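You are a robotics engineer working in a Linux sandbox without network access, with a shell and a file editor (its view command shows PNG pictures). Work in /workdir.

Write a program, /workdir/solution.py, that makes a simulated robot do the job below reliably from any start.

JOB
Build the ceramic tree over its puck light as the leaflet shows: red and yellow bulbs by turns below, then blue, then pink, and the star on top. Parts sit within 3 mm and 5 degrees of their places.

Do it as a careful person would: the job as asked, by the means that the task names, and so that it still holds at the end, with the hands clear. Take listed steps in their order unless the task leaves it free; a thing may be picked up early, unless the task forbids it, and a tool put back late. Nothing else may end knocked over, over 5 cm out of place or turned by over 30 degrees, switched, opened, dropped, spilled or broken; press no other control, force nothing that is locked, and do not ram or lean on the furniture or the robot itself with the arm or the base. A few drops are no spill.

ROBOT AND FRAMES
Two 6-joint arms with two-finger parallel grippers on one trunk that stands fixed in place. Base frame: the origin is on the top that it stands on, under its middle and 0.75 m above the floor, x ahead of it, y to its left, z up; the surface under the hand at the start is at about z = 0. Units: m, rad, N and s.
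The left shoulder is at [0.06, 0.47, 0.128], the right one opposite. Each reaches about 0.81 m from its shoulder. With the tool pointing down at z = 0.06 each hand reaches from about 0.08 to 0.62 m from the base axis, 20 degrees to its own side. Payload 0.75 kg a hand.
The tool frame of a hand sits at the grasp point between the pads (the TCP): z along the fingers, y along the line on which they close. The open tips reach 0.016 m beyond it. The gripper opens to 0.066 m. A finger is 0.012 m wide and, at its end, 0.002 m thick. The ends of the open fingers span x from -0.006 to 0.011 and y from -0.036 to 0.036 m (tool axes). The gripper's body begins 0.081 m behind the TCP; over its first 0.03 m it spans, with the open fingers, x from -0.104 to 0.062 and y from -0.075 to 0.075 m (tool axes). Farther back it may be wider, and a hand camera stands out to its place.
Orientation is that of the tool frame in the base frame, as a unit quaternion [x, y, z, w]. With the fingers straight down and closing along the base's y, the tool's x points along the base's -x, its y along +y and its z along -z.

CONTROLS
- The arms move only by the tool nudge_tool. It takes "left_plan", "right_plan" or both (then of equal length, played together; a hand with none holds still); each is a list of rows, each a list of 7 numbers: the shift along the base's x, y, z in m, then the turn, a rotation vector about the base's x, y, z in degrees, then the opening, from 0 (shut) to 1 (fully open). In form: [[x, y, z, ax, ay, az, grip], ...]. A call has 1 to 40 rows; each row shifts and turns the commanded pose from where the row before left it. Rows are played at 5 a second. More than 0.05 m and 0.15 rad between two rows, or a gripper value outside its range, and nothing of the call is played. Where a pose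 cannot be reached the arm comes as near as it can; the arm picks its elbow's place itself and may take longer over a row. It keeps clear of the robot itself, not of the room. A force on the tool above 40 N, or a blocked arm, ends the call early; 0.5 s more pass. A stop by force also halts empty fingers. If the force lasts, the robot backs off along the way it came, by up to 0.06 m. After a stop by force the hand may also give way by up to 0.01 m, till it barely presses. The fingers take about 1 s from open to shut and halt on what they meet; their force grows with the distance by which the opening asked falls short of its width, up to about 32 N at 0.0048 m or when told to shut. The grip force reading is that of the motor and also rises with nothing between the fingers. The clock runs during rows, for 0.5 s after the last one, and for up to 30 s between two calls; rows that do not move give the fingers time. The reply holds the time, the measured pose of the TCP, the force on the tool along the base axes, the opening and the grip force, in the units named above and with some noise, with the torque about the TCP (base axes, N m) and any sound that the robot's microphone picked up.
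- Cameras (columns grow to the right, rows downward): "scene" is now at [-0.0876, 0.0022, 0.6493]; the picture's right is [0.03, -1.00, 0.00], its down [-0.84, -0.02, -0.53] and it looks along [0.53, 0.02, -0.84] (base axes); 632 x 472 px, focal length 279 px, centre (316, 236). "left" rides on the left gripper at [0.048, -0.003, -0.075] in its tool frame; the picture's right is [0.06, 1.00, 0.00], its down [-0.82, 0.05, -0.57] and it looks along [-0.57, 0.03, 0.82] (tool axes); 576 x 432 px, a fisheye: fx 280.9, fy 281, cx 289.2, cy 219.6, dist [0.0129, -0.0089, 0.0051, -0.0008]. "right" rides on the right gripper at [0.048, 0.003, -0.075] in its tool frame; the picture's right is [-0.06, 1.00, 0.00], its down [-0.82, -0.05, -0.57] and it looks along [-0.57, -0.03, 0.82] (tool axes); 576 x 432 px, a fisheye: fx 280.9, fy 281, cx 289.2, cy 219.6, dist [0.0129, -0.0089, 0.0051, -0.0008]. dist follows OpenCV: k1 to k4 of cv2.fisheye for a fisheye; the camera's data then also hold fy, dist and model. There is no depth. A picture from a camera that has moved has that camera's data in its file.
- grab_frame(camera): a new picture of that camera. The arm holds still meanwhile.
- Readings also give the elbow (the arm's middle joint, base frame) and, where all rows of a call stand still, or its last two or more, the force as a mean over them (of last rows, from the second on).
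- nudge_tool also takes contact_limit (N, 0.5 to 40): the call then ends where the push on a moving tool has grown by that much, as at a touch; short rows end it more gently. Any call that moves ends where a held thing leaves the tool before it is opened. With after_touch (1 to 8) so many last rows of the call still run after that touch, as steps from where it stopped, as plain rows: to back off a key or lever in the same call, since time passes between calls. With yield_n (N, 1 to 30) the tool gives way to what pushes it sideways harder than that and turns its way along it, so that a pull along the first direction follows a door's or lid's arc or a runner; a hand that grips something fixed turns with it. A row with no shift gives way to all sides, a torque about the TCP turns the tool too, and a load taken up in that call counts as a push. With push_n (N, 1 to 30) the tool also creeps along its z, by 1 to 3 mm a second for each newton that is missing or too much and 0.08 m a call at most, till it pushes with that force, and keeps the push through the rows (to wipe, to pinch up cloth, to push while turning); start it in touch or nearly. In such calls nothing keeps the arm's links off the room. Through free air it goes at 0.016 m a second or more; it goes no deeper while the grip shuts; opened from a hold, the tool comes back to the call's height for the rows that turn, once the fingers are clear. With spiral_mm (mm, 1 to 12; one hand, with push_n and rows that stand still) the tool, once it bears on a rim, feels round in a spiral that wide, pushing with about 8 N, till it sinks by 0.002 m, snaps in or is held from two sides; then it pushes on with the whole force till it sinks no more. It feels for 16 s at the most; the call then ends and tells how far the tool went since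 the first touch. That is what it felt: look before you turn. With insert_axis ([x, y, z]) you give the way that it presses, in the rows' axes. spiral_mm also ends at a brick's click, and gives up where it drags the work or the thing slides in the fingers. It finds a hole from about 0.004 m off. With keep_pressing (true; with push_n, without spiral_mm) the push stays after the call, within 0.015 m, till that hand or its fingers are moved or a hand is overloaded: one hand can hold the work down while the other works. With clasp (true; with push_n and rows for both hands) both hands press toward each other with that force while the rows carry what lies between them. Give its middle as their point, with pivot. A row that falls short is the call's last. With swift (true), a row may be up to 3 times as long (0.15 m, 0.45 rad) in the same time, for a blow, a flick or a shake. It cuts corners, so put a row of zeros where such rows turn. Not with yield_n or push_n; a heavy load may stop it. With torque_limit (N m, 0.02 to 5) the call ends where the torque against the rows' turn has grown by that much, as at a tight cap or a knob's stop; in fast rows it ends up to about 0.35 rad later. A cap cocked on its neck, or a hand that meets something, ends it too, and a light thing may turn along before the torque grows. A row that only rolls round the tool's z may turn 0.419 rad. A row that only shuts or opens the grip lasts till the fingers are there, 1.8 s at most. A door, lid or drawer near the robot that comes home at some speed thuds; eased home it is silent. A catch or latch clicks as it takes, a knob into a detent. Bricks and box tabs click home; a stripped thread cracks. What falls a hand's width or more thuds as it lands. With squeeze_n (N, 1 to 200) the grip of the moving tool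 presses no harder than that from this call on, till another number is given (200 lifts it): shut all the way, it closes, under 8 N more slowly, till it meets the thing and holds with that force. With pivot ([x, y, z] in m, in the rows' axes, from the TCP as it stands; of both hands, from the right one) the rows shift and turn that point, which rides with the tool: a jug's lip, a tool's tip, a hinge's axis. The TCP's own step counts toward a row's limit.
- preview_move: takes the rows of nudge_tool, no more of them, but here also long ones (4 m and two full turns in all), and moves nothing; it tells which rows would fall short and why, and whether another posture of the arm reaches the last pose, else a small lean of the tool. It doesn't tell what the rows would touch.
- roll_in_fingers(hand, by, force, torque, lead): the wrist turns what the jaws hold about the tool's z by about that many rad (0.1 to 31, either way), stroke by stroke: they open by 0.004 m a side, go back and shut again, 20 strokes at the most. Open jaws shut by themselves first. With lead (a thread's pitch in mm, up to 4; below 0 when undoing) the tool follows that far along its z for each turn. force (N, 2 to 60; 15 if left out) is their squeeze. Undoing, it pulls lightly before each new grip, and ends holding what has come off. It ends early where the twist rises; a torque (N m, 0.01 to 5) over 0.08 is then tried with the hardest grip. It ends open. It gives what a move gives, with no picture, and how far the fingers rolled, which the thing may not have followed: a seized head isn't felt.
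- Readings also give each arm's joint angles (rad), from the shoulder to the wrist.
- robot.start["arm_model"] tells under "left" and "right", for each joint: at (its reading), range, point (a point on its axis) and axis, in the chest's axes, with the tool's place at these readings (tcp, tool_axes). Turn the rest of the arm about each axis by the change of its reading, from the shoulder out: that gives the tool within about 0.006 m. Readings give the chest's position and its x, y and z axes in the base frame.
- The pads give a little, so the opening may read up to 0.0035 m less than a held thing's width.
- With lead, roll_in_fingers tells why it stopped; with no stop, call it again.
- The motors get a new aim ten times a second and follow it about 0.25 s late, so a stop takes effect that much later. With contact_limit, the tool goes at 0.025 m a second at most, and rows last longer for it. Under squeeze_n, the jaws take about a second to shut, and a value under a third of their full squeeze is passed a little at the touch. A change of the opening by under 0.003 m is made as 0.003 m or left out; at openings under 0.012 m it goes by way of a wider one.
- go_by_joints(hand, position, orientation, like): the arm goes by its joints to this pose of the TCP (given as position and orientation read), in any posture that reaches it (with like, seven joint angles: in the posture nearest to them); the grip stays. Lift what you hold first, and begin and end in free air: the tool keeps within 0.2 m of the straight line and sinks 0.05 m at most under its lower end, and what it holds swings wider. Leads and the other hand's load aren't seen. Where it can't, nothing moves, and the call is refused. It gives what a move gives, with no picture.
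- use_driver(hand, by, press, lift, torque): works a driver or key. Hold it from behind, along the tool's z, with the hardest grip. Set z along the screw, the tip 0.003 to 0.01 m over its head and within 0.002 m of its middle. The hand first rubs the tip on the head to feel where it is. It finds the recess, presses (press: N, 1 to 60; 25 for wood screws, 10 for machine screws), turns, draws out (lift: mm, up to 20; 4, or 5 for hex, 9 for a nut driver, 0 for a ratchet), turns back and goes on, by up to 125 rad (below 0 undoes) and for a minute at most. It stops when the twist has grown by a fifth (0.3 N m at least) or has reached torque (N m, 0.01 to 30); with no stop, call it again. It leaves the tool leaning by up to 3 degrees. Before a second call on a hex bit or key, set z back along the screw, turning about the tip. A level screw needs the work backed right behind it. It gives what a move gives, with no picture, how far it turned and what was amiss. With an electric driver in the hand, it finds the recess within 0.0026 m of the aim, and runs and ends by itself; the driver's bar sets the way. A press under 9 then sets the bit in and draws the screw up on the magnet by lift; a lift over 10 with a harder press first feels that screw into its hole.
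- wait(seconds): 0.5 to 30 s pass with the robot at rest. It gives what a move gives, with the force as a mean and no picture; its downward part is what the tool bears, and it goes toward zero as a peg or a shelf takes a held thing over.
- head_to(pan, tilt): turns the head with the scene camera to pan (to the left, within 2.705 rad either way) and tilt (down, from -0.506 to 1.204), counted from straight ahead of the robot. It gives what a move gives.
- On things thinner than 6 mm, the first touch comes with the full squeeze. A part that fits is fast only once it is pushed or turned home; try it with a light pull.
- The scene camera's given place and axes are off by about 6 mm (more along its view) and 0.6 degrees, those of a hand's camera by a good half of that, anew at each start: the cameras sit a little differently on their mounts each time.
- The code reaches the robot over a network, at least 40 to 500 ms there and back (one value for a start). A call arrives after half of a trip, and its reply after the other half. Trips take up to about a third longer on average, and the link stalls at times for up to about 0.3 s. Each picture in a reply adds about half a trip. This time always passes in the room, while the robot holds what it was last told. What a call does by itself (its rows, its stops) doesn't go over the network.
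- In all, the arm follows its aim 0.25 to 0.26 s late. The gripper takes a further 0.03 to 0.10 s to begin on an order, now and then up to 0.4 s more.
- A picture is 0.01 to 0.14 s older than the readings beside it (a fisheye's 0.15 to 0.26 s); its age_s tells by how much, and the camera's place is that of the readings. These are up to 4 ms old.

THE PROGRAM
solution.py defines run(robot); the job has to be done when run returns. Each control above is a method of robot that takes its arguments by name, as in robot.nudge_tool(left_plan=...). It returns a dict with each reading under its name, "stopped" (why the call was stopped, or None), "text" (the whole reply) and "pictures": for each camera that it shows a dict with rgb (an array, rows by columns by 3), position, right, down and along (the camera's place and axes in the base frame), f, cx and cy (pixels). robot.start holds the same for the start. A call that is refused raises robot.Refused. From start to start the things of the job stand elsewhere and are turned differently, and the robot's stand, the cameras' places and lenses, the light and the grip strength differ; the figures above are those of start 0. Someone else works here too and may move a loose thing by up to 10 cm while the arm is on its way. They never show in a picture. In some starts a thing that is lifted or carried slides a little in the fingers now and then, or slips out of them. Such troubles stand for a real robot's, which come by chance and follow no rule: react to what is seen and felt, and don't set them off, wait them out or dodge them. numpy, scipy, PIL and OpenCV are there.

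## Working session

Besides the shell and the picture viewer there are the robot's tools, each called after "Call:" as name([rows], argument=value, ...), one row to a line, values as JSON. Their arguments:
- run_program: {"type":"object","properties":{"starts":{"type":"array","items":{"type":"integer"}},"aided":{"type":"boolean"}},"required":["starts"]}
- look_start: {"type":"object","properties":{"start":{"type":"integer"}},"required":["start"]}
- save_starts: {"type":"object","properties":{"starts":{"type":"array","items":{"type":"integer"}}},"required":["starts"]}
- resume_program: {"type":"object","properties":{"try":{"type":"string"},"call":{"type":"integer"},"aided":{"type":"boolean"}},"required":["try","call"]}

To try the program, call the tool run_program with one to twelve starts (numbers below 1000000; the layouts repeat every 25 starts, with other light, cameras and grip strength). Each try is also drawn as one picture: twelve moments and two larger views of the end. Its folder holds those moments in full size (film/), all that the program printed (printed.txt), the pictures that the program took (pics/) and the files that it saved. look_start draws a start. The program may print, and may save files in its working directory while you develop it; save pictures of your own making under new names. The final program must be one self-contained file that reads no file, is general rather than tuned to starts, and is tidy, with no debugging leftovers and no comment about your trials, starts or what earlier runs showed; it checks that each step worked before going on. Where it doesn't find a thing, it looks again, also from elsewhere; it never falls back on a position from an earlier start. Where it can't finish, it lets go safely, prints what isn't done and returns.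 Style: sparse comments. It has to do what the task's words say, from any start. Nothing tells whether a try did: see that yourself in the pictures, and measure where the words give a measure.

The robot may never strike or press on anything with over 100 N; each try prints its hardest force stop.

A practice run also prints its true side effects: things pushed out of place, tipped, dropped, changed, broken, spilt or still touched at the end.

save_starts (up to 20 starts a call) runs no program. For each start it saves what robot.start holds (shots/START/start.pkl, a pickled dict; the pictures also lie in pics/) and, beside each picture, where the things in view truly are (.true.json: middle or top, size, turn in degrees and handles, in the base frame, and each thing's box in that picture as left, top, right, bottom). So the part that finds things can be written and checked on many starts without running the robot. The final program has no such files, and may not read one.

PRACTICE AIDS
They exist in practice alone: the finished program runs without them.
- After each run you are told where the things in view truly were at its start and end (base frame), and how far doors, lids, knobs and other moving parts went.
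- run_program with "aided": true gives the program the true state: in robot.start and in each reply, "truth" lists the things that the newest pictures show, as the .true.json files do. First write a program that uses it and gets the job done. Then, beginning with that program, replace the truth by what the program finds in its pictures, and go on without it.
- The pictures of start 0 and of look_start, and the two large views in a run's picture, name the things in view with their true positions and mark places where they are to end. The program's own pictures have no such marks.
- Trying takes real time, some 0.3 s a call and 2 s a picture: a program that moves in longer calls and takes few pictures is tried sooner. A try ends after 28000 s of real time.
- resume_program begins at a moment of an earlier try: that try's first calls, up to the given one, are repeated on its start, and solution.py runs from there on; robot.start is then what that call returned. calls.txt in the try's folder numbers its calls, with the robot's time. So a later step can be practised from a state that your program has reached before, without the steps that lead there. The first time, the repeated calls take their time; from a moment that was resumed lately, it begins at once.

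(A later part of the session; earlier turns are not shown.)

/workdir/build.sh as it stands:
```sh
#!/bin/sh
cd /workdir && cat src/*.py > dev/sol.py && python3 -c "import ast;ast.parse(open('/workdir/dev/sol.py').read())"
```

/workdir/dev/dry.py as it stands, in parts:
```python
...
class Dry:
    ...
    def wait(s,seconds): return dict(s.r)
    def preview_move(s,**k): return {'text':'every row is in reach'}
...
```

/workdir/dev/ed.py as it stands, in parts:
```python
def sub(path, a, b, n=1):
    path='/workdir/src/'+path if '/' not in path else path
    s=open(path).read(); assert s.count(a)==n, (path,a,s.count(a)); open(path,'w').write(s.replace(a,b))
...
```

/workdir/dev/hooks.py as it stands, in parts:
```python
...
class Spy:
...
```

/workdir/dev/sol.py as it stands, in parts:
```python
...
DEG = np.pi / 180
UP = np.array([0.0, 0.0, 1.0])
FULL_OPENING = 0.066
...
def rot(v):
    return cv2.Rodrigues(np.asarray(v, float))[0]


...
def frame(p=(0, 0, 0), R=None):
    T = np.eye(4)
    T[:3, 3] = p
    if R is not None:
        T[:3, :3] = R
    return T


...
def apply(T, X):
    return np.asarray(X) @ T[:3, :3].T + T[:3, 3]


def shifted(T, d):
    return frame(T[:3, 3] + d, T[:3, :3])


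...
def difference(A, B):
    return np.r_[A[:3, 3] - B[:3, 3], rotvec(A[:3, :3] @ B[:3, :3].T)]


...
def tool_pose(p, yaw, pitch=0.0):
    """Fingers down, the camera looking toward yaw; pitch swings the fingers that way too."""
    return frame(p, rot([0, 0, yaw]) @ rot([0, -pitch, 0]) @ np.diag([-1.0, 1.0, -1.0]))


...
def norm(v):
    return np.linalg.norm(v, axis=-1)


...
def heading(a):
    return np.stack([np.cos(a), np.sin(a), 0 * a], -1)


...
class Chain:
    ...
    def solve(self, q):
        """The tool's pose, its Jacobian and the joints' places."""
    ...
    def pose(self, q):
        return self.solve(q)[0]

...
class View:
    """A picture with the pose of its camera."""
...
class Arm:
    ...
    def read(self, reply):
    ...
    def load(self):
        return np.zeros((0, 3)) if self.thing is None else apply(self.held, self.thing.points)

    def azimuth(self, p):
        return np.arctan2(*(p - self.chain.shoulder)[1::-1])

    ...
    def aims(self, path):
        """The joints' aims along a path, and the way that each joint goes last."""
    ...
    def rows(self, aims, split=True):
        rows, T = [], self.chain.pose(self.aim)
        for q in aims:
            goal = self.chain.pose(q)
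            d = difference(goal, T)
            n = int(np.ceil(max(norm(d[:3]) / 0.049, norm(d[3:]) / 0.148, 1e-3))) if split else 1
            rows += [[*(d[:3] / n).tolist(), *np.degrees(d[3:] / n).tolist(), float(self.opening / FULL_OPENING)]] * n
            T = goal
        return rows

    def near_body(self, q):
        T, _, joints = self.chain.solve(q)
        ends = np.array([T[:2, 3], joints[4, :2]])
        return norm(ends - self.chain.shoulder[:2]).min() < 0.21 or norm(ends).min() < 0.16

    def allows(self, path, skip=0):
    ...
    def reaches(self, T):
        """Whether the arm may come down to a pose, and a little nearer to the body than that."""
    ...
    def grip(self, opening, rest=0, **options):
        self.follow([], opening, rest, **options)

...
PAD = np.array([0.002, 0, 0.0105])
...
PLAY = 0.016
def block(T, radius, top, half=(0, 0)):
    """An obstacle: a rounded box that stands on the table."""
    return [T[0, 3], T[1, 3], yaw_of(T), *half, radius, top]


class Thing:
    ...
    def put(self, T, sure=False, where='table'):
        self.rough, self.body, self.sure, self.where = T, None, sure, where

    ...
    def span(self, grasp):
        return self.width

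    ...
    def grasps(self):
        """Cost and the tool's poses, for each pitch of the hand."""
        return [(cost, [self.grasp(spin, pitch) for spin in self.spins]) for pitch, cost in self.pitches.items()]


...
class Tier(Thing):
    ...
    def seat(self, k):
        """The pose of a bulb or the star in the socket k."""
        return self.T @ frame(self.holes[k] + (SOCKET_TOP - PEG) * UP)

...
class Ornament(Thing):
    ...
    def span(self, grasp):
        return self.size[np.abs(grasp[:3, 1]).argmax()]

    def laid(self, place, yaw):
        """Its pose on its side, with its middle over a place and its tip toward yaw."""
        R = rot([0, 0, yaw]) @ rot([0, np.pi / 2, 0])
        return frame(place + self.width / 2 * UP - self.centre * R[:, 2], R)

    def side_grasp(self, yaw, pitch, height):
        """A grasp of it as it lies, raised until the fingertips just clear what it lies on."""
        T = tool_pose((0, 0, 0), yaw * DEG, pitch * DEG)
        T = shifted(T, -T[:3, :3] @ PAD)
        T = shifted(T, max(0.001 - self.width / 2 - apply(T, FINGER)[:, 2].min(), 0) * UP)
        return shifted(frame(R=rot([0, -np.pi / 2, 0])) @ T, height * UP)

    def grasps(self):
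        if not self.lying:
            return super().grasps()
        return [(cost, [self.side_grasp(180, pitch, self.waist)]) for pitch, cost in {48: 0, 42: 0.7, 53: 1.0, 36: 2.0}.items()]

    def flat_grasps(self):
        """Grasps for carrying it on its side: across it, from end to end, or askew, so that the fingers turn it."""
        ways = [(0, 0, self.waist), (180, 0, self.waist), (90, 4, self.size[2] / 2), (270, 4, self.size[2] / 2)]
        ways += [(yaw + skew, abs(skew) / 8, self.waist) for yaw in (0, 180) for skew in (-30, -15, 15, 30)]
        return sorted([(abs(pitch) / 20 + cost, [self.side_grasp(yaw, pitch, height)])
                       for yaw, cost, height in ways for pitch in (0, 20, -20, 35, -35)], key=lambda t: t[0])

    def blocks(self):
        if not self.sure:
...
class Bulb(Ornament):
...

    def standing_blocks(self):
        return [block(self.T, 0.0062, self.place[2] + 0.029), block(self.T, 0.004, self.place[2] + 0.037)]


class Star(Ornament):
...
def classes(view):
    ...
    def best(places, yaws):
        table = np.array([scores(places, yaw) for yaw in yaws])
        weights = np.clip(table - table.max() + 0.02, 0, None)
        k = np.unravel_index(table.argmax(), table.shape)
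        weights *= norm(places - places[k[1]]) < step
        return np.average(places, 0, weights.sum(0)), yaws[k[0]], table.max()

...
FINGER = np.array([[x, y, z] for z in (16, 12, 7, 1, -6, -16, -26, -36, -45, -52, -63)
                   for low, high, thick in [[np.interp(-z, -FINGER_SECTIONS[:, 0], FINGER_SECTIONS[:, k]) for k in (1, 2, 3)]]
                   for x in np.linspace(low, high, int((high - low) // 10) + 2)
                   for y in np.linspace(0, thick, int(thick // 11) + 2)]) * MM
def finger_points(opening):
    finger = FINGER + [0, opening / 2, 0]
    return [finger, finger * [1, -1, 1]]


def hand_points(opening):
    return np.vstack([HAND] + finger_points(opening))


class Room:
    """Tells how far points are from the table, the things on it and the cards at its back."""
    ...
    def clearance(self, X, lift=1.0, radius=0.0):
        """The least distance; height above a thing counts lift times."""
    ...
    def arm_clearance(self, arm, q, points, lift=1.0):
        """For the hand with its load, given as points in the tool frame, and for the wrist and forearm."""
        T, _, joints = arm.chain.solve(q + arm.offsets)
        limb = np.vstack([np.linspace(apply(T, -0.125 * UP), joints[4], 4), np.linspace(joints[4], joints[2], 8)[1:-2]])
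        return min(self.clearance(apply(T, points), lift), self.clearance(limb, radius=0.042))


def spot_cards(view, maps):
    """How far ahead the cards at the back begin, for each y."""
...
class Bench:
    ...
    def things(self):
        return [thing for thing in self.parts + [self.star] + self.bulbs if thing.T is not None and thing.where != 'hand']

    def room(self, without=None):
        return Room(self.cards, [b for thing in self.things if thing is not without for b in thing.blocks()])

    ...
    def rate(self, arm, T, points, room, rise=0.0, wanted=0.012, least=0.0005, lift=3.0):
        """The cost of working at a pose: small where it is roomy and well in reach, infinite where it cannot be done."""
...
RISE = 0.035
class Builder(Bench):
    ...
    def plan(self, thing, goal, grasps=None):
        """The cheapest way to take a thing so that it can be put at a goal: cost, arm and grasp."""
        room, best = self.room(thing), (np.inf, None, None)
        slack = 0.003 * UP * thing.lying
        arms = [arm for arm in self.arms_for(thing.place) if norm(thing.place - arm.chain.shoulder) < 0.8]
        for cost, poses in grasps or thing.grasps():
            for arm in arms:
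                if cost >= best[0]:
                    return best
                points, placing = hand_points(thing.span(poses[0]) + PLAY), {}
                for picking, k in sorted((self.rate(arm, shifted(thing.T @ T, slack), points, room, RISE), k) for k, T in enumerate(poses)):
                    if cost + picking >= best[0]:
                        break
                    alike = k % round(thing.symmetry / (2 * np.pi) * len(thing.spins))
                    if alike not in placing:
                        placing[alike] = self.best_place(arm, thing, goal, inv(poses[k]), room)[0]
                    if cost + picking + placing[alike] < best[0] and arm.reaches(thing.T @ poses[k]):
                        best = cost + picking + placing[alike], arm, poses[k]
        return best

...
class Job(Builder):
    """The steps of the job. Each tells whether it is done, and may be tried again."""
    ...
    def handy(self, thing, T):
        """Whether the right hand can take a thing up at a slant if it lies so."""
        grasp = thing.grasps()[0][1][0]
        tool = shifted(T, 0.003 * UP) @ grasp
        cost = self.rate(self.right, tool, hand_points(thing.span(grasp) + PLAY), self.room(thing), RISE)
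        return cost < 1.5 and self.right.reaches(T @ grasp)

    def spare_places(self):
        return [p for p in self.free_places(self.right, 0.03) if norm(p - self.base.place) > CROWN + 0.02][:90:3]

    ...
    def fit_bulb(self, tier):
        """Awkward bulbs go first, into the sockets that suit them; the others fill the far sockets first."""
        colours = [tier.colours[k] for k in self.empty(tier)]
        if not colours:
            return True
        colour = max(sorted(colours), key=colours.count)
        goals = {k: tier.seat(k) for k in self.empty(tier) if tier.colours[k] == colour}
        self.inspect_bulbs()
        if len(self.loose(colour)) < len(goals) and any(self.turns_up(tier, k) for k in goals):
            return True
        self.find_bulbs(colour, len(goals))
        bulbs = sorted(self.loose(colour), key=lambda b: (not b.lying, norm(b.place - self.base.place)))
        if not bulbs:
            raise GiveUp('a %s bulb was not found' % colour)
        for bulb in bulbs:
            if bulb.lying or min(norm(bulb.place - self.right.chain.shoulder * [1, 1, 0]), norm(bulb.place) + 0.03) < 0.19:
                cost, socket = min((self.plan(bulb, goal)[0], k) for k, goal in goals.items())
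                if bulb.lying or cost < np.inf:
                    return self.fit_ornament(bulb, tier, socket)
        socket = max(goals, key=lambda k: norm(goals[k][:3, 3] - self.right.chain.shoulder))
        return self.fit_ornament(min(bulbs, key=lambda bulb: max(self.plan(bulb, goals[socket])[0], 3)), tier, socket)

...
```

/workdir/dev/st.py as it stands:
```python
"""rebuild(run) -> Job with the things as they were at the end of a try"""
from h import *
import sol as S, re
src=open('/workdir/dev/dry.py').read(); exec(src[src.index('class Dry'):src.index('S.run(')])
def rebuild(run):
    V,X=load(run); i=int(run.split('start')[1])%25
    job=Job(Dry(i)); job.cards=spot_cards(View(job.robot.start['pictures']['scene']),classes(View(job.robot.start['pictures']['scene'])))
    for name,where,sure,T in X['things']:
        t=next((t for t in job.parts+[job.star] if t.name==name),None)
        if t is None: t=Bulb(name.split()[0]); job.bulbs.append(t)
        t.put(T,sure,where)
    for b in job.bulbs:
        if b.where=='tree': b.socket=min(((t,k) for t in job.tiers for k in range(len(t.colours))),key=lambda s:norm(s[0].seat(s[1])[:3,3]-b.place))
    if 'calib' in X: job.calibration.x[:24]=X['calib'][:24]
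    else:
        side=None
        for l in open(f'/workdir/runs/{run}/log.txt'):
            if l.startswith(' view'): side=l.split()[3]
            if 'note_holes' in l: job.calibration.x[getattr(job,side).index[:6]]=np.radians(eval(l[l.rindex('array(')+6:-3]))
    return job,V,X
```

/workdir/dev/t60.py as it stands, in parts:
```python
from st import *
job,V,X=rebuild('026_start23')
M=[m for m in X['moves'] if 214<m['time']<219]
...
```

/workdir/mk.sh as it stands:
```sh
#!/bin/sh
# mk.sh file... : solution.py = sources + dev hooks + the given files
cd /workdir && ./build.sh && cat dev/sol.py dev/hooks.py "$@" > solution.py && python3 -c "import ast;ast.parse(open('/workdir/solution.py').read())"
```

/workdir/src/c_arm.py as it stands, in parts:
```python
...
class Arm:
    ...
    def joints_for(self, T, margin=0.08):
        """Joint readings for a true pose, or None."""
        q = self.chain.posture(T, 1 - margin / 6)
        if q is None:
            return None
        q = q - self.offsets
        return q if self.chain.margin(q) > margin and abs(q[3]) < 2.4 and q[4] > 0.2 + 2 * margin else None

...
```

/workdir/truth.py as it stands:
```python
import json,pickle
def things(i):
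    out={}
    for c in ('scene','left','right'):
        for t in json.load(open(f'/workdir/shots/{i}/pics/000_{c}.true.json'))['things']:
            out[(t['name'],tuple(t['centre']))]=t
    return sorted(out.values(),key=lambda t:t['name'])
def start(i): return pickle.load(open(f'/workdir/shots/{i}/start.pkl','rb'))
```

```bash
cd /workdir; cp src/c_arm.py /tmp/c_arm.bak; ./mk.sh dev/full.py; cd dev; cat > t61.py <<'E'
from st import *
job,V,X=rebuild('026_start23')
b=[b for b in job.bulbs if b.lying][0]
print(b.middle, b.T[:3,2])
a=job.right; room=job.room(b)
for cost,(g,) in b.flat_grasps():
    T=b.T@g; pts=hand_points(b.span(g)+PLAY); U=shifted(T,0.003*UP)
    lo=a.joints_for(U); hi=a.joints_for(shifted(U,RISE*UP))
    print('%.1f'%cost,'z',T[:3,2].round(2),'x',T[:3,0].round(2),'gap %.1f'%(1000*room.clearance(apply(U,pts),3)),lo,hi is not None, lo is not None and '%.1f'%(1000*room.arm_clearance(a,lo,pts,3)), '%.1f'%job.rate(a,U,pts,room,RISE))
for t in job.things:
    if norm(t.place-b.middle)<0.15: print(t.name,t.place,t.sure)
E
python3 t61.py; cd ..; sed -n 75,116p runs/026_start23/log.txt | cut -c1-150
```

```text
[ 0.201 -0.425  0.006] [ 0.069 -0.998  0.   ]
0.0 z [-0. -0. -1.] x [-0.07  1.    0.  ] gap 12.0 [ 0.308 -0.425  2.755  0.001  0.818  1.821] True 12.0 0.2
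0.0 z [-0. -0. -1.] x [ 0.07 -1.    0.  ] gap 12.0 [ 0.334 -0.421  2.752 -0.001  0.817 -1.293] True 12.0 0.1
1.0 z [ 0.02 -0.34 -0.94] x [-0.06  0.94 -0.34] gap 12.0 [ 0.71  -0.262  2.676 -0.339  0.975  2.45 ] True 12.0 0.2
1.0 z [-0.02  0.34 -0.94] x [-0.06  0.94  0.34] gap -1.5 [-0.182 -0.369  2.774  0.444  0.885  1.022] True -1.5 inf
1.0 z [-0.02  0.34 -0.94] x [ 0.06 -0.94 -0.34] gap 4.7 [-0.157 -0.383  2.773  0.443  0.891 -2.09 ] True 4.7 2.7
1.0 z [ 0.02 -0.34 -0.94] x [ 0.06 -0.94  0.34] gap 12.0 [ 0.727 -0.245  2.672 -0.337  0.968 -0.672] True 12.0 0.1
1.8 z [ 0.04 -0.57 -0.82] x [-0.06  0.82 -0.57] gap 12.0 [ 0.897 -0.063  2.596 -0.445  1.13   2.711] True 12.0 0.3
1.8 z [-0.04  0.57 -0.82] x [-0.06  0.82  0.57] gap -1.9 [-0.466 -0.178  2.748  0.619  1.019  0.596] True -1.9 inf
1.8 z [-0.04  0.57 -0.82] x [ 0.06 -0.82 -0.57] gap -1.8 [-0.449 -0.202  2.75   0.62   1.03  -2.52 ] True -1.8 inf
1.8 z [ 0.04 -0.57 -0.82] x [ 0.06 -0.82  0.57] gap 3.5 [ 0.908 -0.041  2.591 -0.443  1.12  -0.416] True 3.5 3.9
1.9 z [-0. -0. -1.] x [0.19 0.98 0.  ] gap 12.0 [ 0.309 -0.427  2.756  0.001  0.819  2.084] True 12.0 0.2
1.9 z [-0. -0. -1.] x [-0.32  0.95  0.  ] gap 12.0 [ 0.307 -0.423  2.753  0.001  0.818  1.559] True 12.0 0.2
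1.9 z [-0. -0. -1.] x [-0.19 -0.98  0.  ] gap 12.0 [ 0.333 -0.419  2.75  -0.001  0.817 -1.032] True 12.0 0.1
1.9 z [-0. -0. -1.] x [ 0.32 -0.95 -0.  ] gap 12.0 [ 0.335 -0.423  2.753 -0.001  0.818 -1.554] True 12.0 0.2
2.9 z [-0.07 -0.34 -0.94] x [ 0.18  0.92 -0.34] gap 12.0 [ 0.644 -0.215  2.632 -0.275  1.011  2.6  ] True 12.0 0.3
2.9 z [ 0.07  0.34 -0.94] x [0.18 0.92 0.34] gap -2.0 [-0.2   -0.453  2.831  0.483  0.835  1.235] True -2.0 inf
2.9 z [ 0.11 -0.32 -0.94] x [-0.31  0.89 -0.34] gap 12.0 [ 0.765 -0.32   2.725 -0.398  0.933  2.287] True 12.0 0.2
2.9 z [-0.11  0.32 -0.94] x [-0.31  0.89  0.34] gap 12.0 [-0.138 -0.298  2.718  0.392  0.931  0.845] True 12.0 0.1
2.9 z [ 0.07  0.34 -0.94] x [-0.18 -0.92 -0.34] gap 1.2 [-0.171 -0.464  2.827  0.479  0.838 -1.871] True 1.2 7.7
2.9 z [-0.07 -0.34 -0.94] x [-0.18 -0.92  0.34] gap 12.0 [ 0.657 -0.198  2.626 -0.273  1.004 -0.527] True 12.0 0.1
2.9 z [-0.11  0.32 -0.94] x [ 0.31 -0.89 -0.34] gap 12.0 [-0.118 -0.314  2.72   0.392  0.937 -2.273] True 12.0 0.2
2.9 z [ 0.11 -0.32 -0.94] x [ 0.31 -0.89  0.34] gap 12.0 [ 0.786 -0.305  2.724 -0.397  0.927 -0.83 ] True 12.0 0.1
3.6 z [-0.11 -0.56 -0.82] x [ 0.16  0.8  -0.57] gap 12.0 [ 0.787 -0.01   2.529 -0.355  1.178  2.794] True 12.0 0.3
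3.6 z [ 0.11  0.56 -0.82] x [0.16 0.8  0.57] gap -15.6 [-0.558 -0.277  2.841  0.711  0.966  0.689] True -15.6 inf
3.6 z [ 0.19 -0.54 -0.82] x [-0.27  0.77 -0.57] gap 8.5 [ 1.002 -0.129  2.673 -0.537  1.079  2.629] True 8.5 0.6
3.6 z [-0.19  0.54 -0.82] x [-0.27  0.77  0.57] gap 10.0 [-0.363 -0.099  2.662  0.526  1.072  0.517] True 10.0 0.1
3.6 z [ 0.11  0.56 -0.82] x [-0.16 -0.8  -0.57] gap -14.9 [-0.535 -0.303  2.84   0.71   0.977 -2.42 ] True -14.9 inf
3.6 z [-0.11 -0.56 -0.82] x [-0.16 -0.8   0.57] gap -0.3 [ 0.795  0.01   2.523 -0.353  1.167 -0.337] True -0.3 inf
3.6 z [-0.19  0.54 -0.82] x [ 0.27 -0.77 -0.57] gap 12.0 [-0.35  -0.122  2.665  0.527  1.084 -2.606] True 12.0 0.3
3.6 z [ 0.19 -0.54 -0.82] x [ 0.27 -0.77  0.57] gap 7.1 [ 1.016 -0.106  2.67  -0.535  1.067 -0.493] True 7.1 0.9
3.8 z [-0. -0. -1.] x [ 0.44  0.9  -0.  ] gap 12.0 [ 0.311 -0.429  2.757  0.001  0.819  2.348] True 12.0 0.2
3.8 z [-0. -0. -1.] x [-0.56  0.83 -0.  ] gap 12.0 [ 0.308 -0.42   2.752  0.001  0.817  1.298] True 12.0 0.1
3.8 z [-0. -0. -1.] x [-0.44 -0.9   0.  ] gap 12.0 [ 0.331 -0.417  2.749 -0.001  0.817 -0.773] True 12.0 0.1
3.8 z [-0. -0. -1.] x [ 0.56 -0.83  0.  ] gap 12.0 [ 0.334 -0.425  2.755 -0.001  0.818 -1.816] True 12.0 0.2
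4.0 z [-0. -0. -1.] x [-1.   -0.07 -0.  ] gap 0.0 [ 0.329 -0.413  2.746  0.     0.815  0.272] True 0.0 inf
4.0 z [-0. -0. -1.] x [ 1.    0.07 -0.  ] gap -14.9 [ 0.336 -0.429  2.758 -0.     0.819 -2.862] True -14.9 inf
4.8 z [-0.15 -0.31 -0.94] x [ 0.41  0.84 -0.34] gap 12.0 [ 0.57  -0.179  2.597 -0.209  1.041  2.742] True 12.0 0.3
4.8 z [ 0.15  0.31 -0.94] x [0.41 0.84 0.34] gap -3.2 [-0.18  -0.549  2.885  0.492  0.778  1.508] True -3.2 inf
4.8 z [ 0.19 -0.28 -0.94] x [-0.52  0.78 -0.34] gap 4.7 [ 0.802 -0.39   2.778 -0.448  0.886  2.101] True 4.7 2.7
4.8 z [-0.19  0.28 -0.94] x [-0.52  0.78  0.34] gap 12.0 [-0.079 -0.24   2.667  0.331  0.971  0.689] True 12.0 0.1
4.8 z [ 0.15  0.31 -0.94] x [-0.41 -0.84 -0.34] gap -0.1 [-0.147 -0.555  2.878  0.484  0.778 -1.592] True -0.1 inf
4.8 z [-0.15 -0.31 -0.94] x [-0.41 -0.84  0.34] gap 12.0 [ 0.58  -0.161  2.589 -0.207  1.033 -0.389] True 12.0 0.0
4.8 z [-0.19  0.28 -0.94] x [ 0.52 -0.78 -0.34] gap 12.0 [-0.062 -0.257  2.672  0.332  0.979 -2.435] True 12.0 0.2
4.8 z [ 0.19 -0.28 -0.94] x [ 0.52 -0.78  0.34] gap -2.0 [ 0.827 -0.377  2.78  -0.449  0.881 -1.011] True -2.0 inf
5.0 z [ 0.34  0.02 -0.94] x [-0.94 -0.06 -0.34] gap 1.6 [ 0.552 -0.727  2.95  -0.272  0.631  0.692] True -2.6 inf
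5.0 z [-0.34 -0.02 -0.94] x [-0.94 -0.06  0.34] gap -1.0 [ 0.246 -0.117  2.542  0.068  1.07   0.146] True -1.0 inf
5.0 z [-0.34 -0.02 -0.94] x [ 0.94  0.06 -0.34] gap -1.0 None False False inf
5.0 z [ 0.34  0.02 -0.94] x [0.94 0.06 0.34] gap -41.6 [ 0.573 -0.739  2.964 -0.284  0.633 -2.419] True -41.6 inf
5.5 z [-0.25 -0.52 -0.82] x [ 0.36  0.74 -0.57] gap 12.0 [ 0.674  0.03   2.475 -0.267  1.218  2.879] True 12.0 0.3
5.5 z [ 0.25  0.52 -0.82] x [0.36 0.74 0.57] gap -23.3 [-0.627 -0.408  2.937  0.795  0.918  0.816] True -23.3 inf
5.5 z [ 0.32 -0.48 -0.82] x [-0.46  0.68 -0.57] gap -2.8 [ 1.1   -0.211  2.758 -0.629  1.025  2.542] True -2.8 inf
5.5 z [-0.32  0.48 -0.82] x [-0.46  0.68  0.57] gap 12.0 [-0.254 -0.036  2.584  0.434  1.124  0.44 ] True 12.0 0.0
5.5 z [ 0.25  0.52 -0.82] x [-0.36 -0.74 -0.57] gap -21.1 [-0.597 -0.436  2.933  0.791  0.927 -2.28 ] True -21.1 inf
5.5 z [-0.25 -0.52 -0.82] x [-0.36 -0.74  0.57] gap -1.9 [ 0.68   0.05   2.468 -0.265  1.208 -0.255] True -1.9 inf
5.5 z [-0.32  0.48 -0.82] x [ 0.46 -0.68 -0.57] gap 12.0 [-0.244 -0.057  2.589  0.436  1.135 -2.688] True 12.0 0.3
5.5 z [ 0.32 -0.48 -0.82] x [ 0.46 -0.68  0.57] gap -3.2 [ 1.118 -0.187  2.757 -0.628  1.013 -0.574] True -3.2 inf
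5.8 z [ 0.57  0.04 -0.82] x [-0.82 -0.06 -0.57] gap -33.9 None False False inf
5.8 z [-0.57 -0.04 -0.82] x [-0.82 -0.06  0.57] gap -1.0 [0.215 0.098 2.398 0.086 1.26  0.106] True -1.0 inf
5.8 z [-0.57 -0.04 -0.82] x [ 0.82  0.06 -0.57] gap -1.0 None False False inf
5.8 z [ 0.57  0.04 -0.82] x [0.82 0.06 0.57] gap -76.6 None False False inf
star [ 0.308 -0.369  0.007] True
pink bulb [ 0.224 -0.285  0.007] True
blue bulb [ 0.266 -0.327  0.007] True
blue bulb [ 0.2   -0.404  0.006] True
  note_holes ('rack', True, array([ 266.4, -285.3,   -0.3,    0. ,    0. ,   -0.2]), array([-0.1,  0. , -0.1,  0.1, -0.3, -1.1]))
  note_holes ('rack', True, array([ 266. , -285.3,   -0.4,    0. ,    0. ,    0. ]), array([-0.1, -0. , -0. ,  0.1, -0.3, -1.3]))
STEP survey_bulbs [] 88.9
   move travel r [ 212.9 -421.5   93.9] err [-0.  -0.2  2.8  0.2 -0.4  0.1] w 66.0 F [-1.  -0.5  0.7] 93.0  
 view 17 look_at/inspect right 93.0 dt 0.0 crept [0. 0. 0.]
  sight ('blue bulb', True, array([ 199.5, -403.6,    6.1,   66.4,   71.1,  -66.4]), 'moved', array([-0.5,  0.4,  0. ,  0. ,  0. , -0.1]))
   move travel r [213.2 -72.8 105.6] err [-0.2 -0.8 -0.4 -0.1 -0.1  0.2] w 66.0 F [-0.5 -1.9 -0.4] 96.8  
 view 18 look_at/inspect right 96.8 dt 0.0 crept [0. 0. 0.]
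  sight ('red bulb', np.True_, array([214.7, -68.4,   0. ,   0. ,   0. ,   0. ]), 'moved', array([ 5.6, 14.8,  0. ,  0. ,  0. ,  0. ]))
   move travel r [ 340.1 -450.3  299.2] err [ 0.   0.8 -0.8 -0.   0.2 -0.1] w 66.0 F [-1.5  0.3 -1.9] 100.9  
   move travel r [ 388.5 -172.4  190.8] err [-0.3 -0.4  0.8  0.  -0.  -0.1] w 66.0 F [-2.1 -2.2 -2.2] 104.2  
 view 19 look_at/wide_views right 104.2 dt 0.0 crept [0. 0. 0.]
   move travel r [ 184.6 -169.3  191.4] err [-0.  -0.3  1.4  0.2 -0.1  0. ] w 66.0 F [1.3 1.6 1.2] 107.0  
 view 20 look_at/wide_views right 107.0 dt 0.0 crept [0. 0. 0.]
   move travel r [ 250.7 -395.5  191.6] err [-0.5  0.2  1.6  0.1 -0.4  0. ] w 66.0 F [1.6 0.6 0.8] 110.2  
 view 21 look_at/wide_views right 110.2 dt 0.0 crept [0. 0. 0.]
   move travel r [ 431.9 -397.9  190.1] err [ 0.2 -0.1  0.1 -0.1  0.3  0. ] w 66.0 F [-1.   0.2  0.5] 112.8  
 view 22 look_at/wide_views right 112.8 dt 0.0 crept [0. 0. 0.]
   move travel r [  18.2 -208.8  189.2] err [ 0.1 -0.7 -0.8 -0.1  0.1  0.2] w 66.0 F [-0.7 -1.1 -1. ] 117.1  
 view 23 look_at/wide_views right 117.1 dt 0.0 crept [0. 0. 0.]
   move travel r [ 340.7 -451.   299.9] err [ 0.6  0.1 -0.1 -0.   0.2 -0.1] w 66.0 F [-0.7 -0.2 -1.9] 121.4  
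   move travel l [387.4  71.3 192.1] err [-0.2  0.6  2.1  0.   0.   0.3] w 66.0 F [-3.8  3.9 -3.5] 125.1  
 view 24 look_at/wide_views left 126.2 dt 1.1 crept [-0.1 -0.   0.3]
   move travel l [184.2  88.1 189.2] err [ 0.6 -0.5 -0.8  0.2 -0.2 -0.1] w 66.0 F [-0.3 -1.   0.1] 129.0  
 view 25 look_at/wide_views left 129.0 dt 0.0 crept [0. 0. 0.]
   move travel l [340.5 450.6 298.9] err [ 0.4 -0.6 -1.   0.1  0.4 -0.3] w 66.0 F [ 0.4  0.6 -0.4] 133.0  
   move travel r [ 208.4 -386.3  109.1] err [ 0.8 -0.4  3.1  0.3 -0.5 -0.3] w 66.0 F [2.1 0.4 2.2] 135.9  
 view 26 look_at/inspect right 135.9 dt 0.0 crept [0. 0. 0.]
  sight ('blue bulb', False, array([ 197.2, -391.9,    0. ,    0. ,    0. ,    0. ]), 'moved', array([0., 0., 0., 0., 0., 0.]))
   move travel r [ 339.5 -451.5  298.8] err [-0.6 -0.3 -1.2 -0.1  0.1  0.3] w 66.0 F [-2.5  0.3 -2.2] 139.0  
   move travel l [360.7 325.5 190.9] err [-0.1  0.7  0.9  0.1  0.  -0.1] w 66.0 F [ 0.6  0.1 -0.4] 141.3  
 view 27 look_at/wide_views left 141.3 dt 0.0 crept [0. 0. 0.]
   move travel l [ 50.6 208.4 188.3] err [ 1.1  0.4 -1.7  0.2 -0.1  0.2] w 66.0 F [ 0.1  0.2 -1.1] 144.8  
 view 28 look_at/wide_views left 144.8 dt 0.0 crept [0. 0. 0.]
   move travel l [340.4 451.7 298.5] err [ 0.3  0.4 -1.5  0.2  0.2  0. ] w 66.0 F [-1.2 -0.3 -2.3] 149.0  
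   move travel r [ 288.2 -396.   106.7] err [ 2.  -0.7  0.7 -0.   0.   0.3] w 66.0 F [1.3 0.7 1. ] 151.4  
 view 29 look_at/inspect right 151.4 dt 0.0 crept [0. 0. 0.]
  sight ('yellow bulb', False, array([ 274.8, -399. ,    0. ,    0. ,    0. ,    0. ]), 'moved', array([0., 0., 0., 0., 0., 0.]))
   move travel r [ 204.9 -387.9  106.9] err [ 1.6 -0.5  0.9  0.4 -0.5 -0.4] w 66.0 F [1.2 0.9 0.3] 153.6  
 view 30 look_at/inspect right 153.6 dt 0.0 crept [0. 0. 0.]
  sight ('blue bulb', False, array([ 192.9, -393.4,    0. ,    0. ,    0. ,    0. ]), 'moved', array([0., 0., 0., 0., 0., 0.]))
STEP clear_site [] 153.6
```

```bash
cd /workdir/dev; cat > t61.py <<'E'
from st import *
job,V,X=rebuild('026_start23')
b=[b for b in job.bulbs if b.lying][0]
n=0
for place in job.spare_places()[:5]:
    for turn in (0, 30, -30, 60, -60, 90, -90):
        T = b.laid(place, job.right.azimuth(place) + np.pi + turn * DEG)
        raised = shifted(T, 0.003 * UP)
        h=job.handy(b,T)
        print(place,turn,h,h and job.plan(b, raised, b.flat_grasps())[0])
E
python3 t61.py; tail -3 ../runs/026_start23/calls.txt; grep -c preview ../runs/026_start23/calls.txt; grep -n "616.1" ../runs/026_start23/calls.txt | head -3
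```

```text
[ 0.45 -0.35  0.  ] 0 False False
[ 0.45 -0.35  0.  ] 30 True 0.17967004643191592
[ 0.45 -0.35  0.  ] -30 True 0.18276508341612296
[ 0.45 -0.35  0.  ] 60 True 0.23174152119166685
[ 0.45 -0.35  0.  ] -60 True 0.23483187984953657
[ 0.45 -0.35  0.  ] 90 True 0.28399538897710874
[ 0.45 -0.35  0.  ] -90 False False
[ 0.45  -0.375  0.   ] 0 False False
[ 0.45  -0.375  0.   ] 30 True 0.17966322509460583
[ 0.45  -0.375  0.   ] -30 True 0.18275848144080528
[ 0.45  -0.375  0.   ] 60 True 0.2317297633245914
[ 0.45  -0.375  0.   ] -60 False False
[ 0.45  -0.375  0.   ] 90 True 0.2839817791760904
[ 0.45  -0.375  0.   ] -90 True 0.28706570199346554
[ 0.425 -0.375  0.   ] 0 False False
[ 0.425 -0.375  0.   ] 30 False False
[ 0.425 -0.375  0.   ] -30 False False
[ 0.425 -0.375  0.   ] 60 True 0.23168381141951072
[ 0.425 -0.375  0.   ] -60 False False
[ 0.425 -0.375  0.   ] 90 True 0.2839285717788652
[ 0.425 -0.375  0.   ] -90 True 0.2870125932242554
[ 0.475 -0.375  0.   ] 0 False False
[ 0.475 -0.375  0.   ] 30 True 0.1796873618213482
[ 0.475 -0.375  0.   ] -30 True 0.1827818160185694
[ 0.475 -0.375  0.   ] 60 True 0.231771354245979
[ 0.475 -0.375  0.   ] -60 True 0.23486131273817962
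[ 0.475 -0.375  0.   ] 90 True 0.28402991223380925
[ 0.475 -0.375  0.   ] -90 True 0.28711364879485346
[ 0.125 -0.25   0.   ] 0 False False
[ 0.125 -0.25   0.   ] 30 True 0.17937071332824533
[ 0.125 -0.25   0.   ] -30 True 0.18247180192338217
[ 0.125 -0.25   0.   ] 60 True 0.23122341522609255
[ 0.125 -0.25   0.   ] -60 True 0.23431612102786947
[ 0.125 -0.25   0.   ] 90 False False
[ 0.125 -0.25   0.   ] -90 True 0.28647495087187874
829 732.7 s preview_move
830 732.9 s preview_move
831 766.5 s nudge_tool
478
454:454 616.1 s nudge_tool
```

```bash
cd /workdir; cat > dev/r23.py <<'E'

def restore(robot, run):
    V, X = pickle.load(open('/workdir/runs/%s/views.pkl' % run, 'rb'))
    first = pickle.load(open('/workdir/shots/%d/start.pkl' % (int(run.split('start')[1]) % 25), 'rb'))
    class R:
        def __getattr__(s, k): return getattr(robot, k)
    r = R(); r.start = first
    job = Job(Spy(r)); v = View(first['pictures']['scene']); job.cards = spot_cards(v, classes(v))
    for name, where, sure, T in X['things']:
        t = next((t for t in job.parts + [job.star] if t.name == name), None)
        if t is None: t = Bulb(name.split()[0]); job.bulbs.append(t)
        t.put(T, sure, where)
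    for b in job.bulbs:
        if b.where == 'tree': b.socket = min(((t, k) for t in job.tiers for k in range(len(t.colours))), key=lambda s: norm(s[0].seat(s[1])[:3, 3] - b.place))
    job.calibration.x[:24] = X['calib'][:24]
    now = robot.wait(seconds=0.5)
    for arm in (job.left, job.right):
        arm.read(now); arm.opening = min(arm.width, FULL_OPENING)
        last = [m for m in X['moves'] if m['side'] == arm.side and m['time'] < now['time']]
        arm.aim = last[-1]['aim']
    return job
E
cat > dev/x1.py <<'E'
def run(robot):
    job = restore(robot, '026_start23')
    b = [b for b in job.bulbs if b.lying][0]; a = job.right; room = job.room(b)
    texts = []
    pm = robot.preview_move
    for opening in (0.066, 0.028):
        a.grip(opening); out = []
        for n, (cost, (g,)) in enumerate(b.flat_grasps()):
            T = b.T @ g; pts = hand_points(b.span(g) + PLAY)
            if job.rate(a, shifted(T, 0.003 * UP), pts, room, RISE) < np.inf:
                out.append((n, a.reaches(T)))
        print(opening, out)
    for n in (0, 1, 2, 5):
        T = b.T @ b.flat_grasps()[n][1][0]
        path = [a.joints_for(a.raised(T, z), 0.02) for z in (0.16, 0.08, 0.04, 0.02, 0.01, 0.005, 0)]
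        print(n, robot.preview_move(right_plan=a.rows(a.aims(path)[0], False))['text'][:500])
E
./mk.sh dev/full.py dev/r23.py dev/x1.py
```

```text
(no output)
```

Call:
resume_program(try="026_start23", call=454)

```text
start 23: the program ran to its end; ended at 630 s after 77 calls; force stops 0; side effects: none; picture: runs/032_start23/film.png
truly, at the start (base frame, m): puck light middle [0.115, 0.077, 0.018], turned 46.0 degrees; large tree tier middle [0.315, 0.297, 0.038], turned -3.0 degrees; red peg bulb middle [0.173, -0.288, 0.019], turned -2.0 degrees; yellow peg bulb middle [0.265, -0.369, 0.026], turned -90.0 degrees; red peg bulb middle [0.213, -0.067, 0.019], turned 113.0 degrees; yellow peg bulb middle [0.353, -0.252, 0.006], turned 88.0 degrees; red peg bulb middle [0.265, -0.243, 0.026], turned -90.0 degrees; yellow peg bulb middle [0.376, -0.255, 0.019], turned -140.0 degrees; medium tree tier middle [0.425, 0.11, 0.034], turned -73.0 degrees; blue peg bulb middle [0.223, -0.243, 0.026], turned -90.0 degrees; blue peg bulb middle [0.265, -0.327, 0.026], turned -90.0 degrees; blue peg bulb middle [0.374, -0.307, 0.019], turned -166.0 degrees; blue peg bulb middle [0.265, -0.201, 0.026], turned -90.0 degrees; blue peg bulb middle [0.2, -0.422, 0.006], turned 4.0 degrees; small tree tier middle [0.448, -0.171, 0.034], turned 110.0 degrees; pink peg bulb middle [0.307, -0.243, 0.026], turned -90.0 degrees
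truly, at the end (base frame, m): large tree tier middle [0.309, -0.05, 0.074], turned -29.0 degrees; red peg bulb middle [0.271, -0.119, 0.059], turned 1.0 degrees; yellow peg bulb middle [0.23, -0.051, 0.059], turned -5.0 degrees; red peg bulb middle [0.269, 0.018, 0.059], turned 163.0 degrees; yellow peg bulb middle [0.348, 0.02, 0.059], turned -121.0 degrees; medium tree tier middle [0.314, -0.049, 0.126], turned -90.0 degrees; blue peg bulb middle [0.223, -0.243, 0.026], turned -90.0 degrees; blue peg bulb middle [0.266, -0.327, 0.026], turned -90.0 degrees; blue peg bulb middle [0.374, -0.307, 0.019], turned -166.0 degrees; blue peg bulb middle [0.265, -0.201, 0.026], turned -90.0 degrees; blue peg bulb middle [0.2, -0.422, 0.006], turned 4.0 degrees; small tree tier middle [0.448, -0.171, 0.034], turned 110.0 degrees; pink peg bulb middle [0.307, -0.242, 0.026], turned -90.0 degrees; pink peg bulb middle [0.224, -0.285, 0.026], turned -90.0 degrees; pink peg bulb middle [0.266, -0.285, 0.026], turned -90.0 degrees; tree star middle [0.308, -0.368, 0.035], turned -90.0 degrees
0.066 [(0, False), (1, False), (2, False), (4, False), (5, False), (6, False), (9, False), (10, False), (11, False), (12, False), (13, False), (14, False), (16, False), (17, False), (18, False), (19, False), (20, False), (21, False), (22, False), (24, False), (25, False), (28, False), (29, False), (30, False), (31, False), (32, False), (33, False), (36, False), (38, False), (39, False), (41, False), (42, False), (48, False), (51, False), (54, False)]
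0.028 [(0, False), (1, False), (2, False), (4, False), (5, False), (6, False), (9, False), (10, False), (11, False), (12, False), (13, False), (14, False), (16, False), (17, False), (18, False), (19, False), (20, False), (21, False), (22, True), (24, False), (25, False), (28, False), (29, False), (30, False), (31, False), (32, False), (33, False), (36, False), (38, False), (39, False), (41, True), (42, False), (48, True), (51, False), (54, False)]
0 right hand would fall short: row 3, 4, 5, 6, 7 (row 3: the arm would meet the robot's body; short by 0.006 m and 0.0 rad; no clear posture reaches the last pose from here; it does with the tool turned by [-0.017, 0.262, 0.0] rad about the base axes)
1 right hand would fall short: row 3, 4, 5, 6, 7 (row 3: the arm would meet the robot's body; short by 0.004 m and 0.0 rad; no clear posture reaches the last pose from here; it does with the tool turned by [-0.192, 0.175, 0.0] rad about the base axes)
2 right hand would fall short: row 4, 5, 6, 7 (row 4: the arm would meet the robot's body; short by 0.019 m and 0.0 rad; no clear posture reaches the last pose from here; it does with the tool turned by [-0.017, 0.244, -0.087] rad about the base axes)
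5 right hand would fall short: row 4, 5, 6, 7 (row 4: the arm would meet the robot's body; short by 0.018 m and 0.0 rad; no clear posture reaches the last pose from here; it does with the tool turned by [-0.192, 0.157, -0.07] rad about the base axes)
```

```bash
cd /workdir; cp -r src src_026; cat dev/ed.py; cd dev; cat > e1.py <<'E'
from ed import *
sub('c_arm', '''        rows, T = [], self.chain.pose(self.aim)
        for q in aims:
            goal = self.chain.pose(q)
            d = difference(goal, T)
            n = int(np.ceil(max(norm(d[:3]) / 0.049, norm(d[3:]) / 0.148, 1e-3))) if split else 1
            rows += [[*(d[:3] / n).tolist(), *np.degrees(d[3:] / n).tolist(), float(self.opening / FULL_OPENING)]] * n
            T = goal
        return rows
''', '''        """A stretched elbow bends in short rows, since the hand dips when the shoulder cannot keep up with it."""
        rows = []
        for last, q in zip([self.aim] + aims, aims):
            d = difference(self.chain.pose(q), self.chain.pose(last))
            bend = (0.05 + 0.15 * max(last[2] - 0.7, 0)) / (1 + 50 * (self.thing.sag if self.thing else 0))
            n = int(np.ceil(max(norm(d[:3]) / 0.049, norm(d[3:]) / 0.148, (q - last)[2] / bend, 1e-3))) if split else 1
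            rows += [[*(d[:3] / n).tolist(), *np.degrees(d[3:] / n).tolist(), float(self.opening / FULL_OPENING)]] * n
        return rows
''')
sub('h_job', '''        for cost, poses in grasps or thing.grasps():
            for arm in arms:
                if cost >= best[0]:''', '''        for arm in arms:
            # The robot judges its clearance from itself with the fingers as they are.
            if arm.near(thing.place, 0.04) and arm.opening > thing.width + PLAY + 0.01:
                arm.grip(thing.width + PLAY)
        for cost, poses in grasps or thing.grasps():
            for arm in arms:
                if cost >= best[0]:''')
sub('c_arm', '''    def near_body(self, q):
        T, _, joints = self.chain.solve(q)
        ends = np.array([T[:2, 3], joints[4, :2]])
        return norm(ends - self.chain.shoulder[:2]).min() < 0.21 or norm(ends).min() < 0.16
''', '''    def near(self, p, margin=0.0):
        """Whether a point is near to the arm's shoulder or to the trunk."""
        return min(norm((p - self.chain.shoulder)[:2]), norm(p[:2]) + 0.05) < 0.21 + margin

    def near_body(self, q):
        T, _, joints = self.chain.solve(q)
        return self.near(T[:3, 3]) or self.near(joints[4])
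''')
sub('h_job', "arm.near(thing.place, 0.04)", "arm.near(thing.place)")
sub('i_tree', "if bulb.lying or min(norm(bulb.place - self.right.chain.shoulder * [1, 1, 0]), norm(bulb.place) + 0.03) < 0.19:", "if bulb.lying or self.right.near(bulb.place, -0.02):")
sub('d_parts', '''    def side_grasp(self, yaw, pitch, height):
        """A grasp of it as it lies, raised until the fingertips just clear what it lies on."""
        T = tool_pose((0, 0, 0), yaw * DEG, pitch * DEG)
        T = shifted(T, -T[:3, :3] @ PAD)
        T = shifted(T, max(0.001 - self.width / 2 - apply(T, FINGER)[:, 2].min(), 0) * UP)
''', '''    def side_grasp(self, yaw, pitch, height, roll=0):
        """A grasp of it as it lies, raised until the fingertips just clear what it lies on."""
        T = frame(R=rot([roll * DEG, 0, 0])) @ tool_pose((0, 0, 0), yaw * DEG, pitch * DEG)
        T = shifted(T, -T[:3, :3] @ PAD)
        lowest = apply(T, np.vstack(finger_points(0.016)))[:, 2].min()
        T = shifted(T, max(0.001 - self.width / 2 - lowest, 0) * UP)
''')
sub('d_parts', '''    def standing_blocks(self):
        return [block(self.T, 0.0062,''', '''    def flat_grasps(self):
        """As it is round, the hand may also lean to one side."""
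        rolled = [(abs(roll) / 5 + abs(pitch) / 20, [self.side_grasp(yaw, pitch, self.waist, roll)])
                  for yaw in (0, 180) for pitch in (0, 20, -20) for roll in (15, -15, 28, -28)]
        return sorted(super().flat_grasps() + rolled, key=lambda t: t[0])

    def standing_blocks(self):
        return [block(self.T, 0.0062,''')
E
python3 e1.py; cat > x1.py <<'E'
def run(robot):
    job = restore(robot, '026_start23')
    b = [b for b in job.bulbs if b.lying][0]; a = job.right; room = Room(job.cards, [])
    a.grip(0.028); G = b.flat_grasps()
    for r in (0.112, 0.125, 0.14, 0.155):
        out = []
        for yaw in range(0, 360, 30):
            B = b.laid(a.chain.shoulder * [1, 1, 0] + r * heading(0.5), 0.5 + yaw * DEG); best = []
            for n, (cost, (g,)) in enumerate(G):
                T = B @ g; pts = hand_points(b.span(g) + PLAY)
                c = job.rate(a, shifted(T, 0.003 * UP), pts, room, RISE)
                if c < np.inf and a.reaches(T):
                    best.append('%.1f%s' % (cost, 'e' * int(b.span(g) > 0.02)))
                    if sum('e' not in x for x in best) == 1 : break
            out.append('%d:%s' % (yaw, '/'.join(best[:1] + best[1:][-1:])))
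        print(r, ' '.join(out))
E
cd ..; ./mk.sh dev/full.py dev/r23.py dev/x1.py
```

```text
def sub(path, a, b, n=1):
    path='/workdir/src/'+path if '/' not in path else path
    s=open(path).read(); assert s.count(a)==n, (path,a,s.count(a)); open(path,'w').write(s.replace(a,b))
def between(path, a, b, new):
    path='/workdir/src/'+path if '/' not in path else path
    s=open(path).read(); i=s.index(a); j=s.index(b,i+1) if b else len(s); open(path,'w').write(s[:i]+new+s[j:])Traceback (most recent call last):
  File "/workdir/dev/e1.py", line 2, in <module>
    sub('c_arm', '''        rows, T = [], self.chain.pose(self.aim)
    ~~~^^^^^^^^^^^^^^^^^^^^^^^^^^^^^^^^^^^^^^^^^^^^^^^^^^^^^^^^^^^^
            for q in aims:
            ^^^^^^^^^^^^^^
    ...<13 lines>...
            return rows
            ^^^^^^^^^^^
    ''')
    ^^^^
  File "/workdir/dev/ed.py", line 3, in sub
    s=open(path).read(); assert s.count(a)==n, (path,a,s.count(a)); open(path,'w').write(s.replace(a,b))
      ~~~~^^^^^^
FileNotFoundError: [Errno 2] No such file or directory: '/workdir/src/c_arm'
```

Call:
resume_program(try="026_start23", call=454)

```text
start 23: the program ran to its end; ended at 673 s after 421 calls; force stops 0; side effects: none; picture: runs/033_start23/film.png
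truly, at the start (base frame, m): puck light middle [0.115, 0.077, 0.018], turned 46.0 degrees; large tree tier middle [0.315, 0.297, 0.038], turned -3.0 degrees; red peg bulb middle [0.173, -0.288, 0.019], turned -2.0 degrees; yellow peg bulb middle [0.265, -0.369, 0.026], turned -90.0 degrees; red peg bulb middle [0.213, -0.067, 0.019], turned 113.0 degrees; yellow peg bulb middle [0.353, -0.252, 0.006], turned 88.0 degrees; red peg bulb middle [0.265, -0.243, 0.026], turned -90.0 degrees; yellow peg bulb middle [0.376, -0.255, 0.019], turned -140.0 degrees; medium tree tier middle [0.425, 0.11, 0.034], turned -73.0 degrees; blue peg bulb middle [0.223, -0.243, 0.026], turned -90.0 degrees; blue peg bulb middle [0.265, -0.327, 0.026], turned -90.0 degrees; blue peg bulb middle [0.374, -0.307, 0.019], turned -166.0 degrees; blue peg bulb middle [0.265, -0.201, 0.026], turned -90.0 degrees; blue peg bulb middle [0.2, -0.422, 0.006], turned 4.0 degrees; small tree tier middle [0.448, -0.171, 0.034], turned 110.0 degrees; pink peg bulb middle [0.307, -0.243, 0.026], turned -90.0 degrees
truly, at the end (base frame, m): large tree tier middle [0.309, -0.05, 0.074], turned -29.0 degrees; red peg bulb middle [0.271, -0.119, 0.059], turned 1.0 degrees; red peg bulb middle [0.389, -0.049, 0.059], turned 76.0 degrees; yellow peg bulb middle [0.23, -0.051, 0.059], turned -5.0 degrees; red peg bulb middle [0.269, 0.018, 0.059], turned 163.0 degrees; yellow peg bulb middle [0.348, 0.02, 0.059], turned -121.0 degrees; medium tree tier middle [0.314, -0.049, 0.126], turned -90.0 degrees; blue peg bulb middle [0.223, -0.243, 0.026], turned -90.0 degrees; blue peg bulb middle [0.266, -0.327, 0.026], turned -90.0 degrees; blue peg bulb middle [0.374, -0.307, 0.019], turned -166.0 degrees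; blue peg bulb middle [0.265, -0.201, 0.026], turned -90.0 degrees; blue peg bulb middle [0.2, -0.422, 0.006], turned 4.0 degrees; small tree tier middle [0.448, -0.171, 0.034], turned 110.0 degrees; pink peg bulb middle [0.307, -0.242, 0.026], turned -90.0 degrees; pink peg bulb middle [0.224, -0.285, 0.026], turned -90.0 degrees; pink peg bulb middle [0.266, -0.285, 0.026], turned -90.0 degrees
0.112 0: 30: 60: 90: 120: 150: 180: 210: 240: 270: 300: 330:
0.125 0:1.0 30:3.6 60:5.8e 90:5.0e/5.8e 120:5.5 150:1.8 180:1.0 210:3.6 240:5.8e 270:5.0e/5.8e 300: 330:3.6
0.14 0:1.0 30:1.0 60:3.6 90:5.0e/5.5 120:1.8 150:1.0 180:1.0 210:1.0 240:3.6 270:5.0e/5.8e 300:3.6 330:1.0
0.155 0:0.0 30:1.0 60:1.8 90:3.6 120:1.0 150:1.0 180:0.0 210:1.0 240:1.0 270:4.0e/4.8 300:1.0 330:1.0
```

```bash
cd /workdir/dev; sed -i "s|path='/workdir/src/'+path if '/' not in path else path|path='/workdir/src/'+path.replace('.py','')+'.py' if '/' not in path else path|" ed.py; python3 e1.py; sed -i 's/for r in (0.112, 0.125, 0.14, 0.155)/for r in (0.116, 0.125, 0.14)/' x1.py; cd ..; ./mk.sh dev/full.py dev/r23.py dev/x1.py; cd dev; python3 - <<'E'
from h import *
for i in range(25):
    t=things(i)
    out=[]
    for k in (t if isinstance(t,list) else t.values()):
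        if 'bulb' in k['name']:
            p=np.array(k['middle']); r=norm(p[:2]-[0.06,-0.47])
            if r<0.17: out.append((round(r,3),'L' if p[2]<0.01 else 'S' if p[2]<0.022 else 'R'))
    print(i,[(float(a),b) for a,b in out],end='; ')
E
```

```text
Traceback (most recent call last):
  File "<stdin>", line 7, in <module>
KeyError: 'middle'
```

Call:
resume_program(try="026_start23", call=454)

```text
start 23: the program ran to its end; ended at 681 s after 492 calls; force stops 0; side effects: none; picture: runs/034_start23/film.png
truly, at the start (base frame, m): puck light middle [0.115, 0.077, 0.018], turned 46.0 degrees; large tree tier middle [0.315, 0.297, 0.038], turned -3.0 degrees; red peg bulb middle [0.173, -0.288, 0.019], turned -2.0 degrees; yellow peg bulb middle [0.265, -0.369, 0.026], turned -90.0 degrees; red peg bulb middle [0.213, -0.067, 0.019], turned 113.0 degrees; yellow peg bulb middle [0.353, -0.252, 0.006], turned 88.0 degrees; red peg bulb middle [0.265, -0.243, 0.026], turned -90.0 degrees; yellow peg bulb middle [0.376, -0.255, 0.019], turned -140.0 degrees; medium tree tier middle [0.425, 0.11, 0.034], turned -73.0 degrees; blue peg bulb middle [0.223, -0.243, 0.026], turned -90.0 degrees; blue peg bulb middle [0.265, -0.327, 0.026], turned -90.0 degrees; blue peg bulb middle [0.374, -0.307, 0.019], turned -166.0 degrees; blue peg bulb middle [0.265, -0.201, 0.026], turned -90.0 degrees; blue peg bulb middle [0.2, -0.422, 0.006], turned 4.0 degrees; small tree tier middle [0.448, -0.171, 0.034], turned 110.0 degrees; pink peg bulb middle [0.307, -0.243, 0.026], turned -90.0 degrees
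truly, at the end (base frame, m): large tree tier middle [0.309, -0.05, 0.074], turned -29.0 degrees; red peg bulb middle [0.271, -0.119, 0.059], turned 1.0 degrees; red peg bulb middle [0.389, -0.049, 0.059], turned 76.0 degrees; yellow peg bulb middle [0.23, -0.051, 0.059], turned -5.0 degrees; red peg bulb middle [0.269, 0.018, 0.059], turned 163.0 degrees; yellow peg bulb middle [0.348, 0.02, 0.059], turned -121.0 degrees; medium tree tier middle [0.314, -0.049, 0.126], turned -90.0 degrees; blue peg bulb middle [0.223, -0.243, 0.026], turned -90.0 degrees; blue peg bulb middle [0.266, -0.327, 0.026], turned -90.0 degrees; blue peg bulb middle [0.374, -0.307, 0.019], turned -166.0 degrees; blue peg bulb middle [0.265, -0.201, 0.026], turned -90.0 degrees; blue peg bulb middle [0.2, -0.422, 0.006], turned 4.0 degrees; small tree tier middle [0.448, -0.171, 0.034], turned 110.0 degrees; pink peg bulb middle [0.307, -0.242, 0.026], turned -90.0 degrees; pink peg bulb middle [0.224, -0.285, 0.026], turned -90.0 degrees; pink peg bulb middle [0.266, -0.285, 0.026], turned -90.0 degrees
0.116 0: 30: 60: 90: 120: 150:5.5 180:1.8 210:5.5 240: 270:5.8e 300: 330:
0.125 0:1.0 30:3.6 60:5.8e 90:5.0e/5.8e 120:5.5 150:1.8 180:1.0 210:3.6 240:5.8e 270:5.0e/5.8e 300: 330:3.6
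0.14 0:1.0 30:1.0 60:3.6 90:5.0e/5.5 120:1.8 150:1.0 180:1.0 210:1.0 240:3.6 270:5.0e/5.6 300:3.6 330:1.0
```

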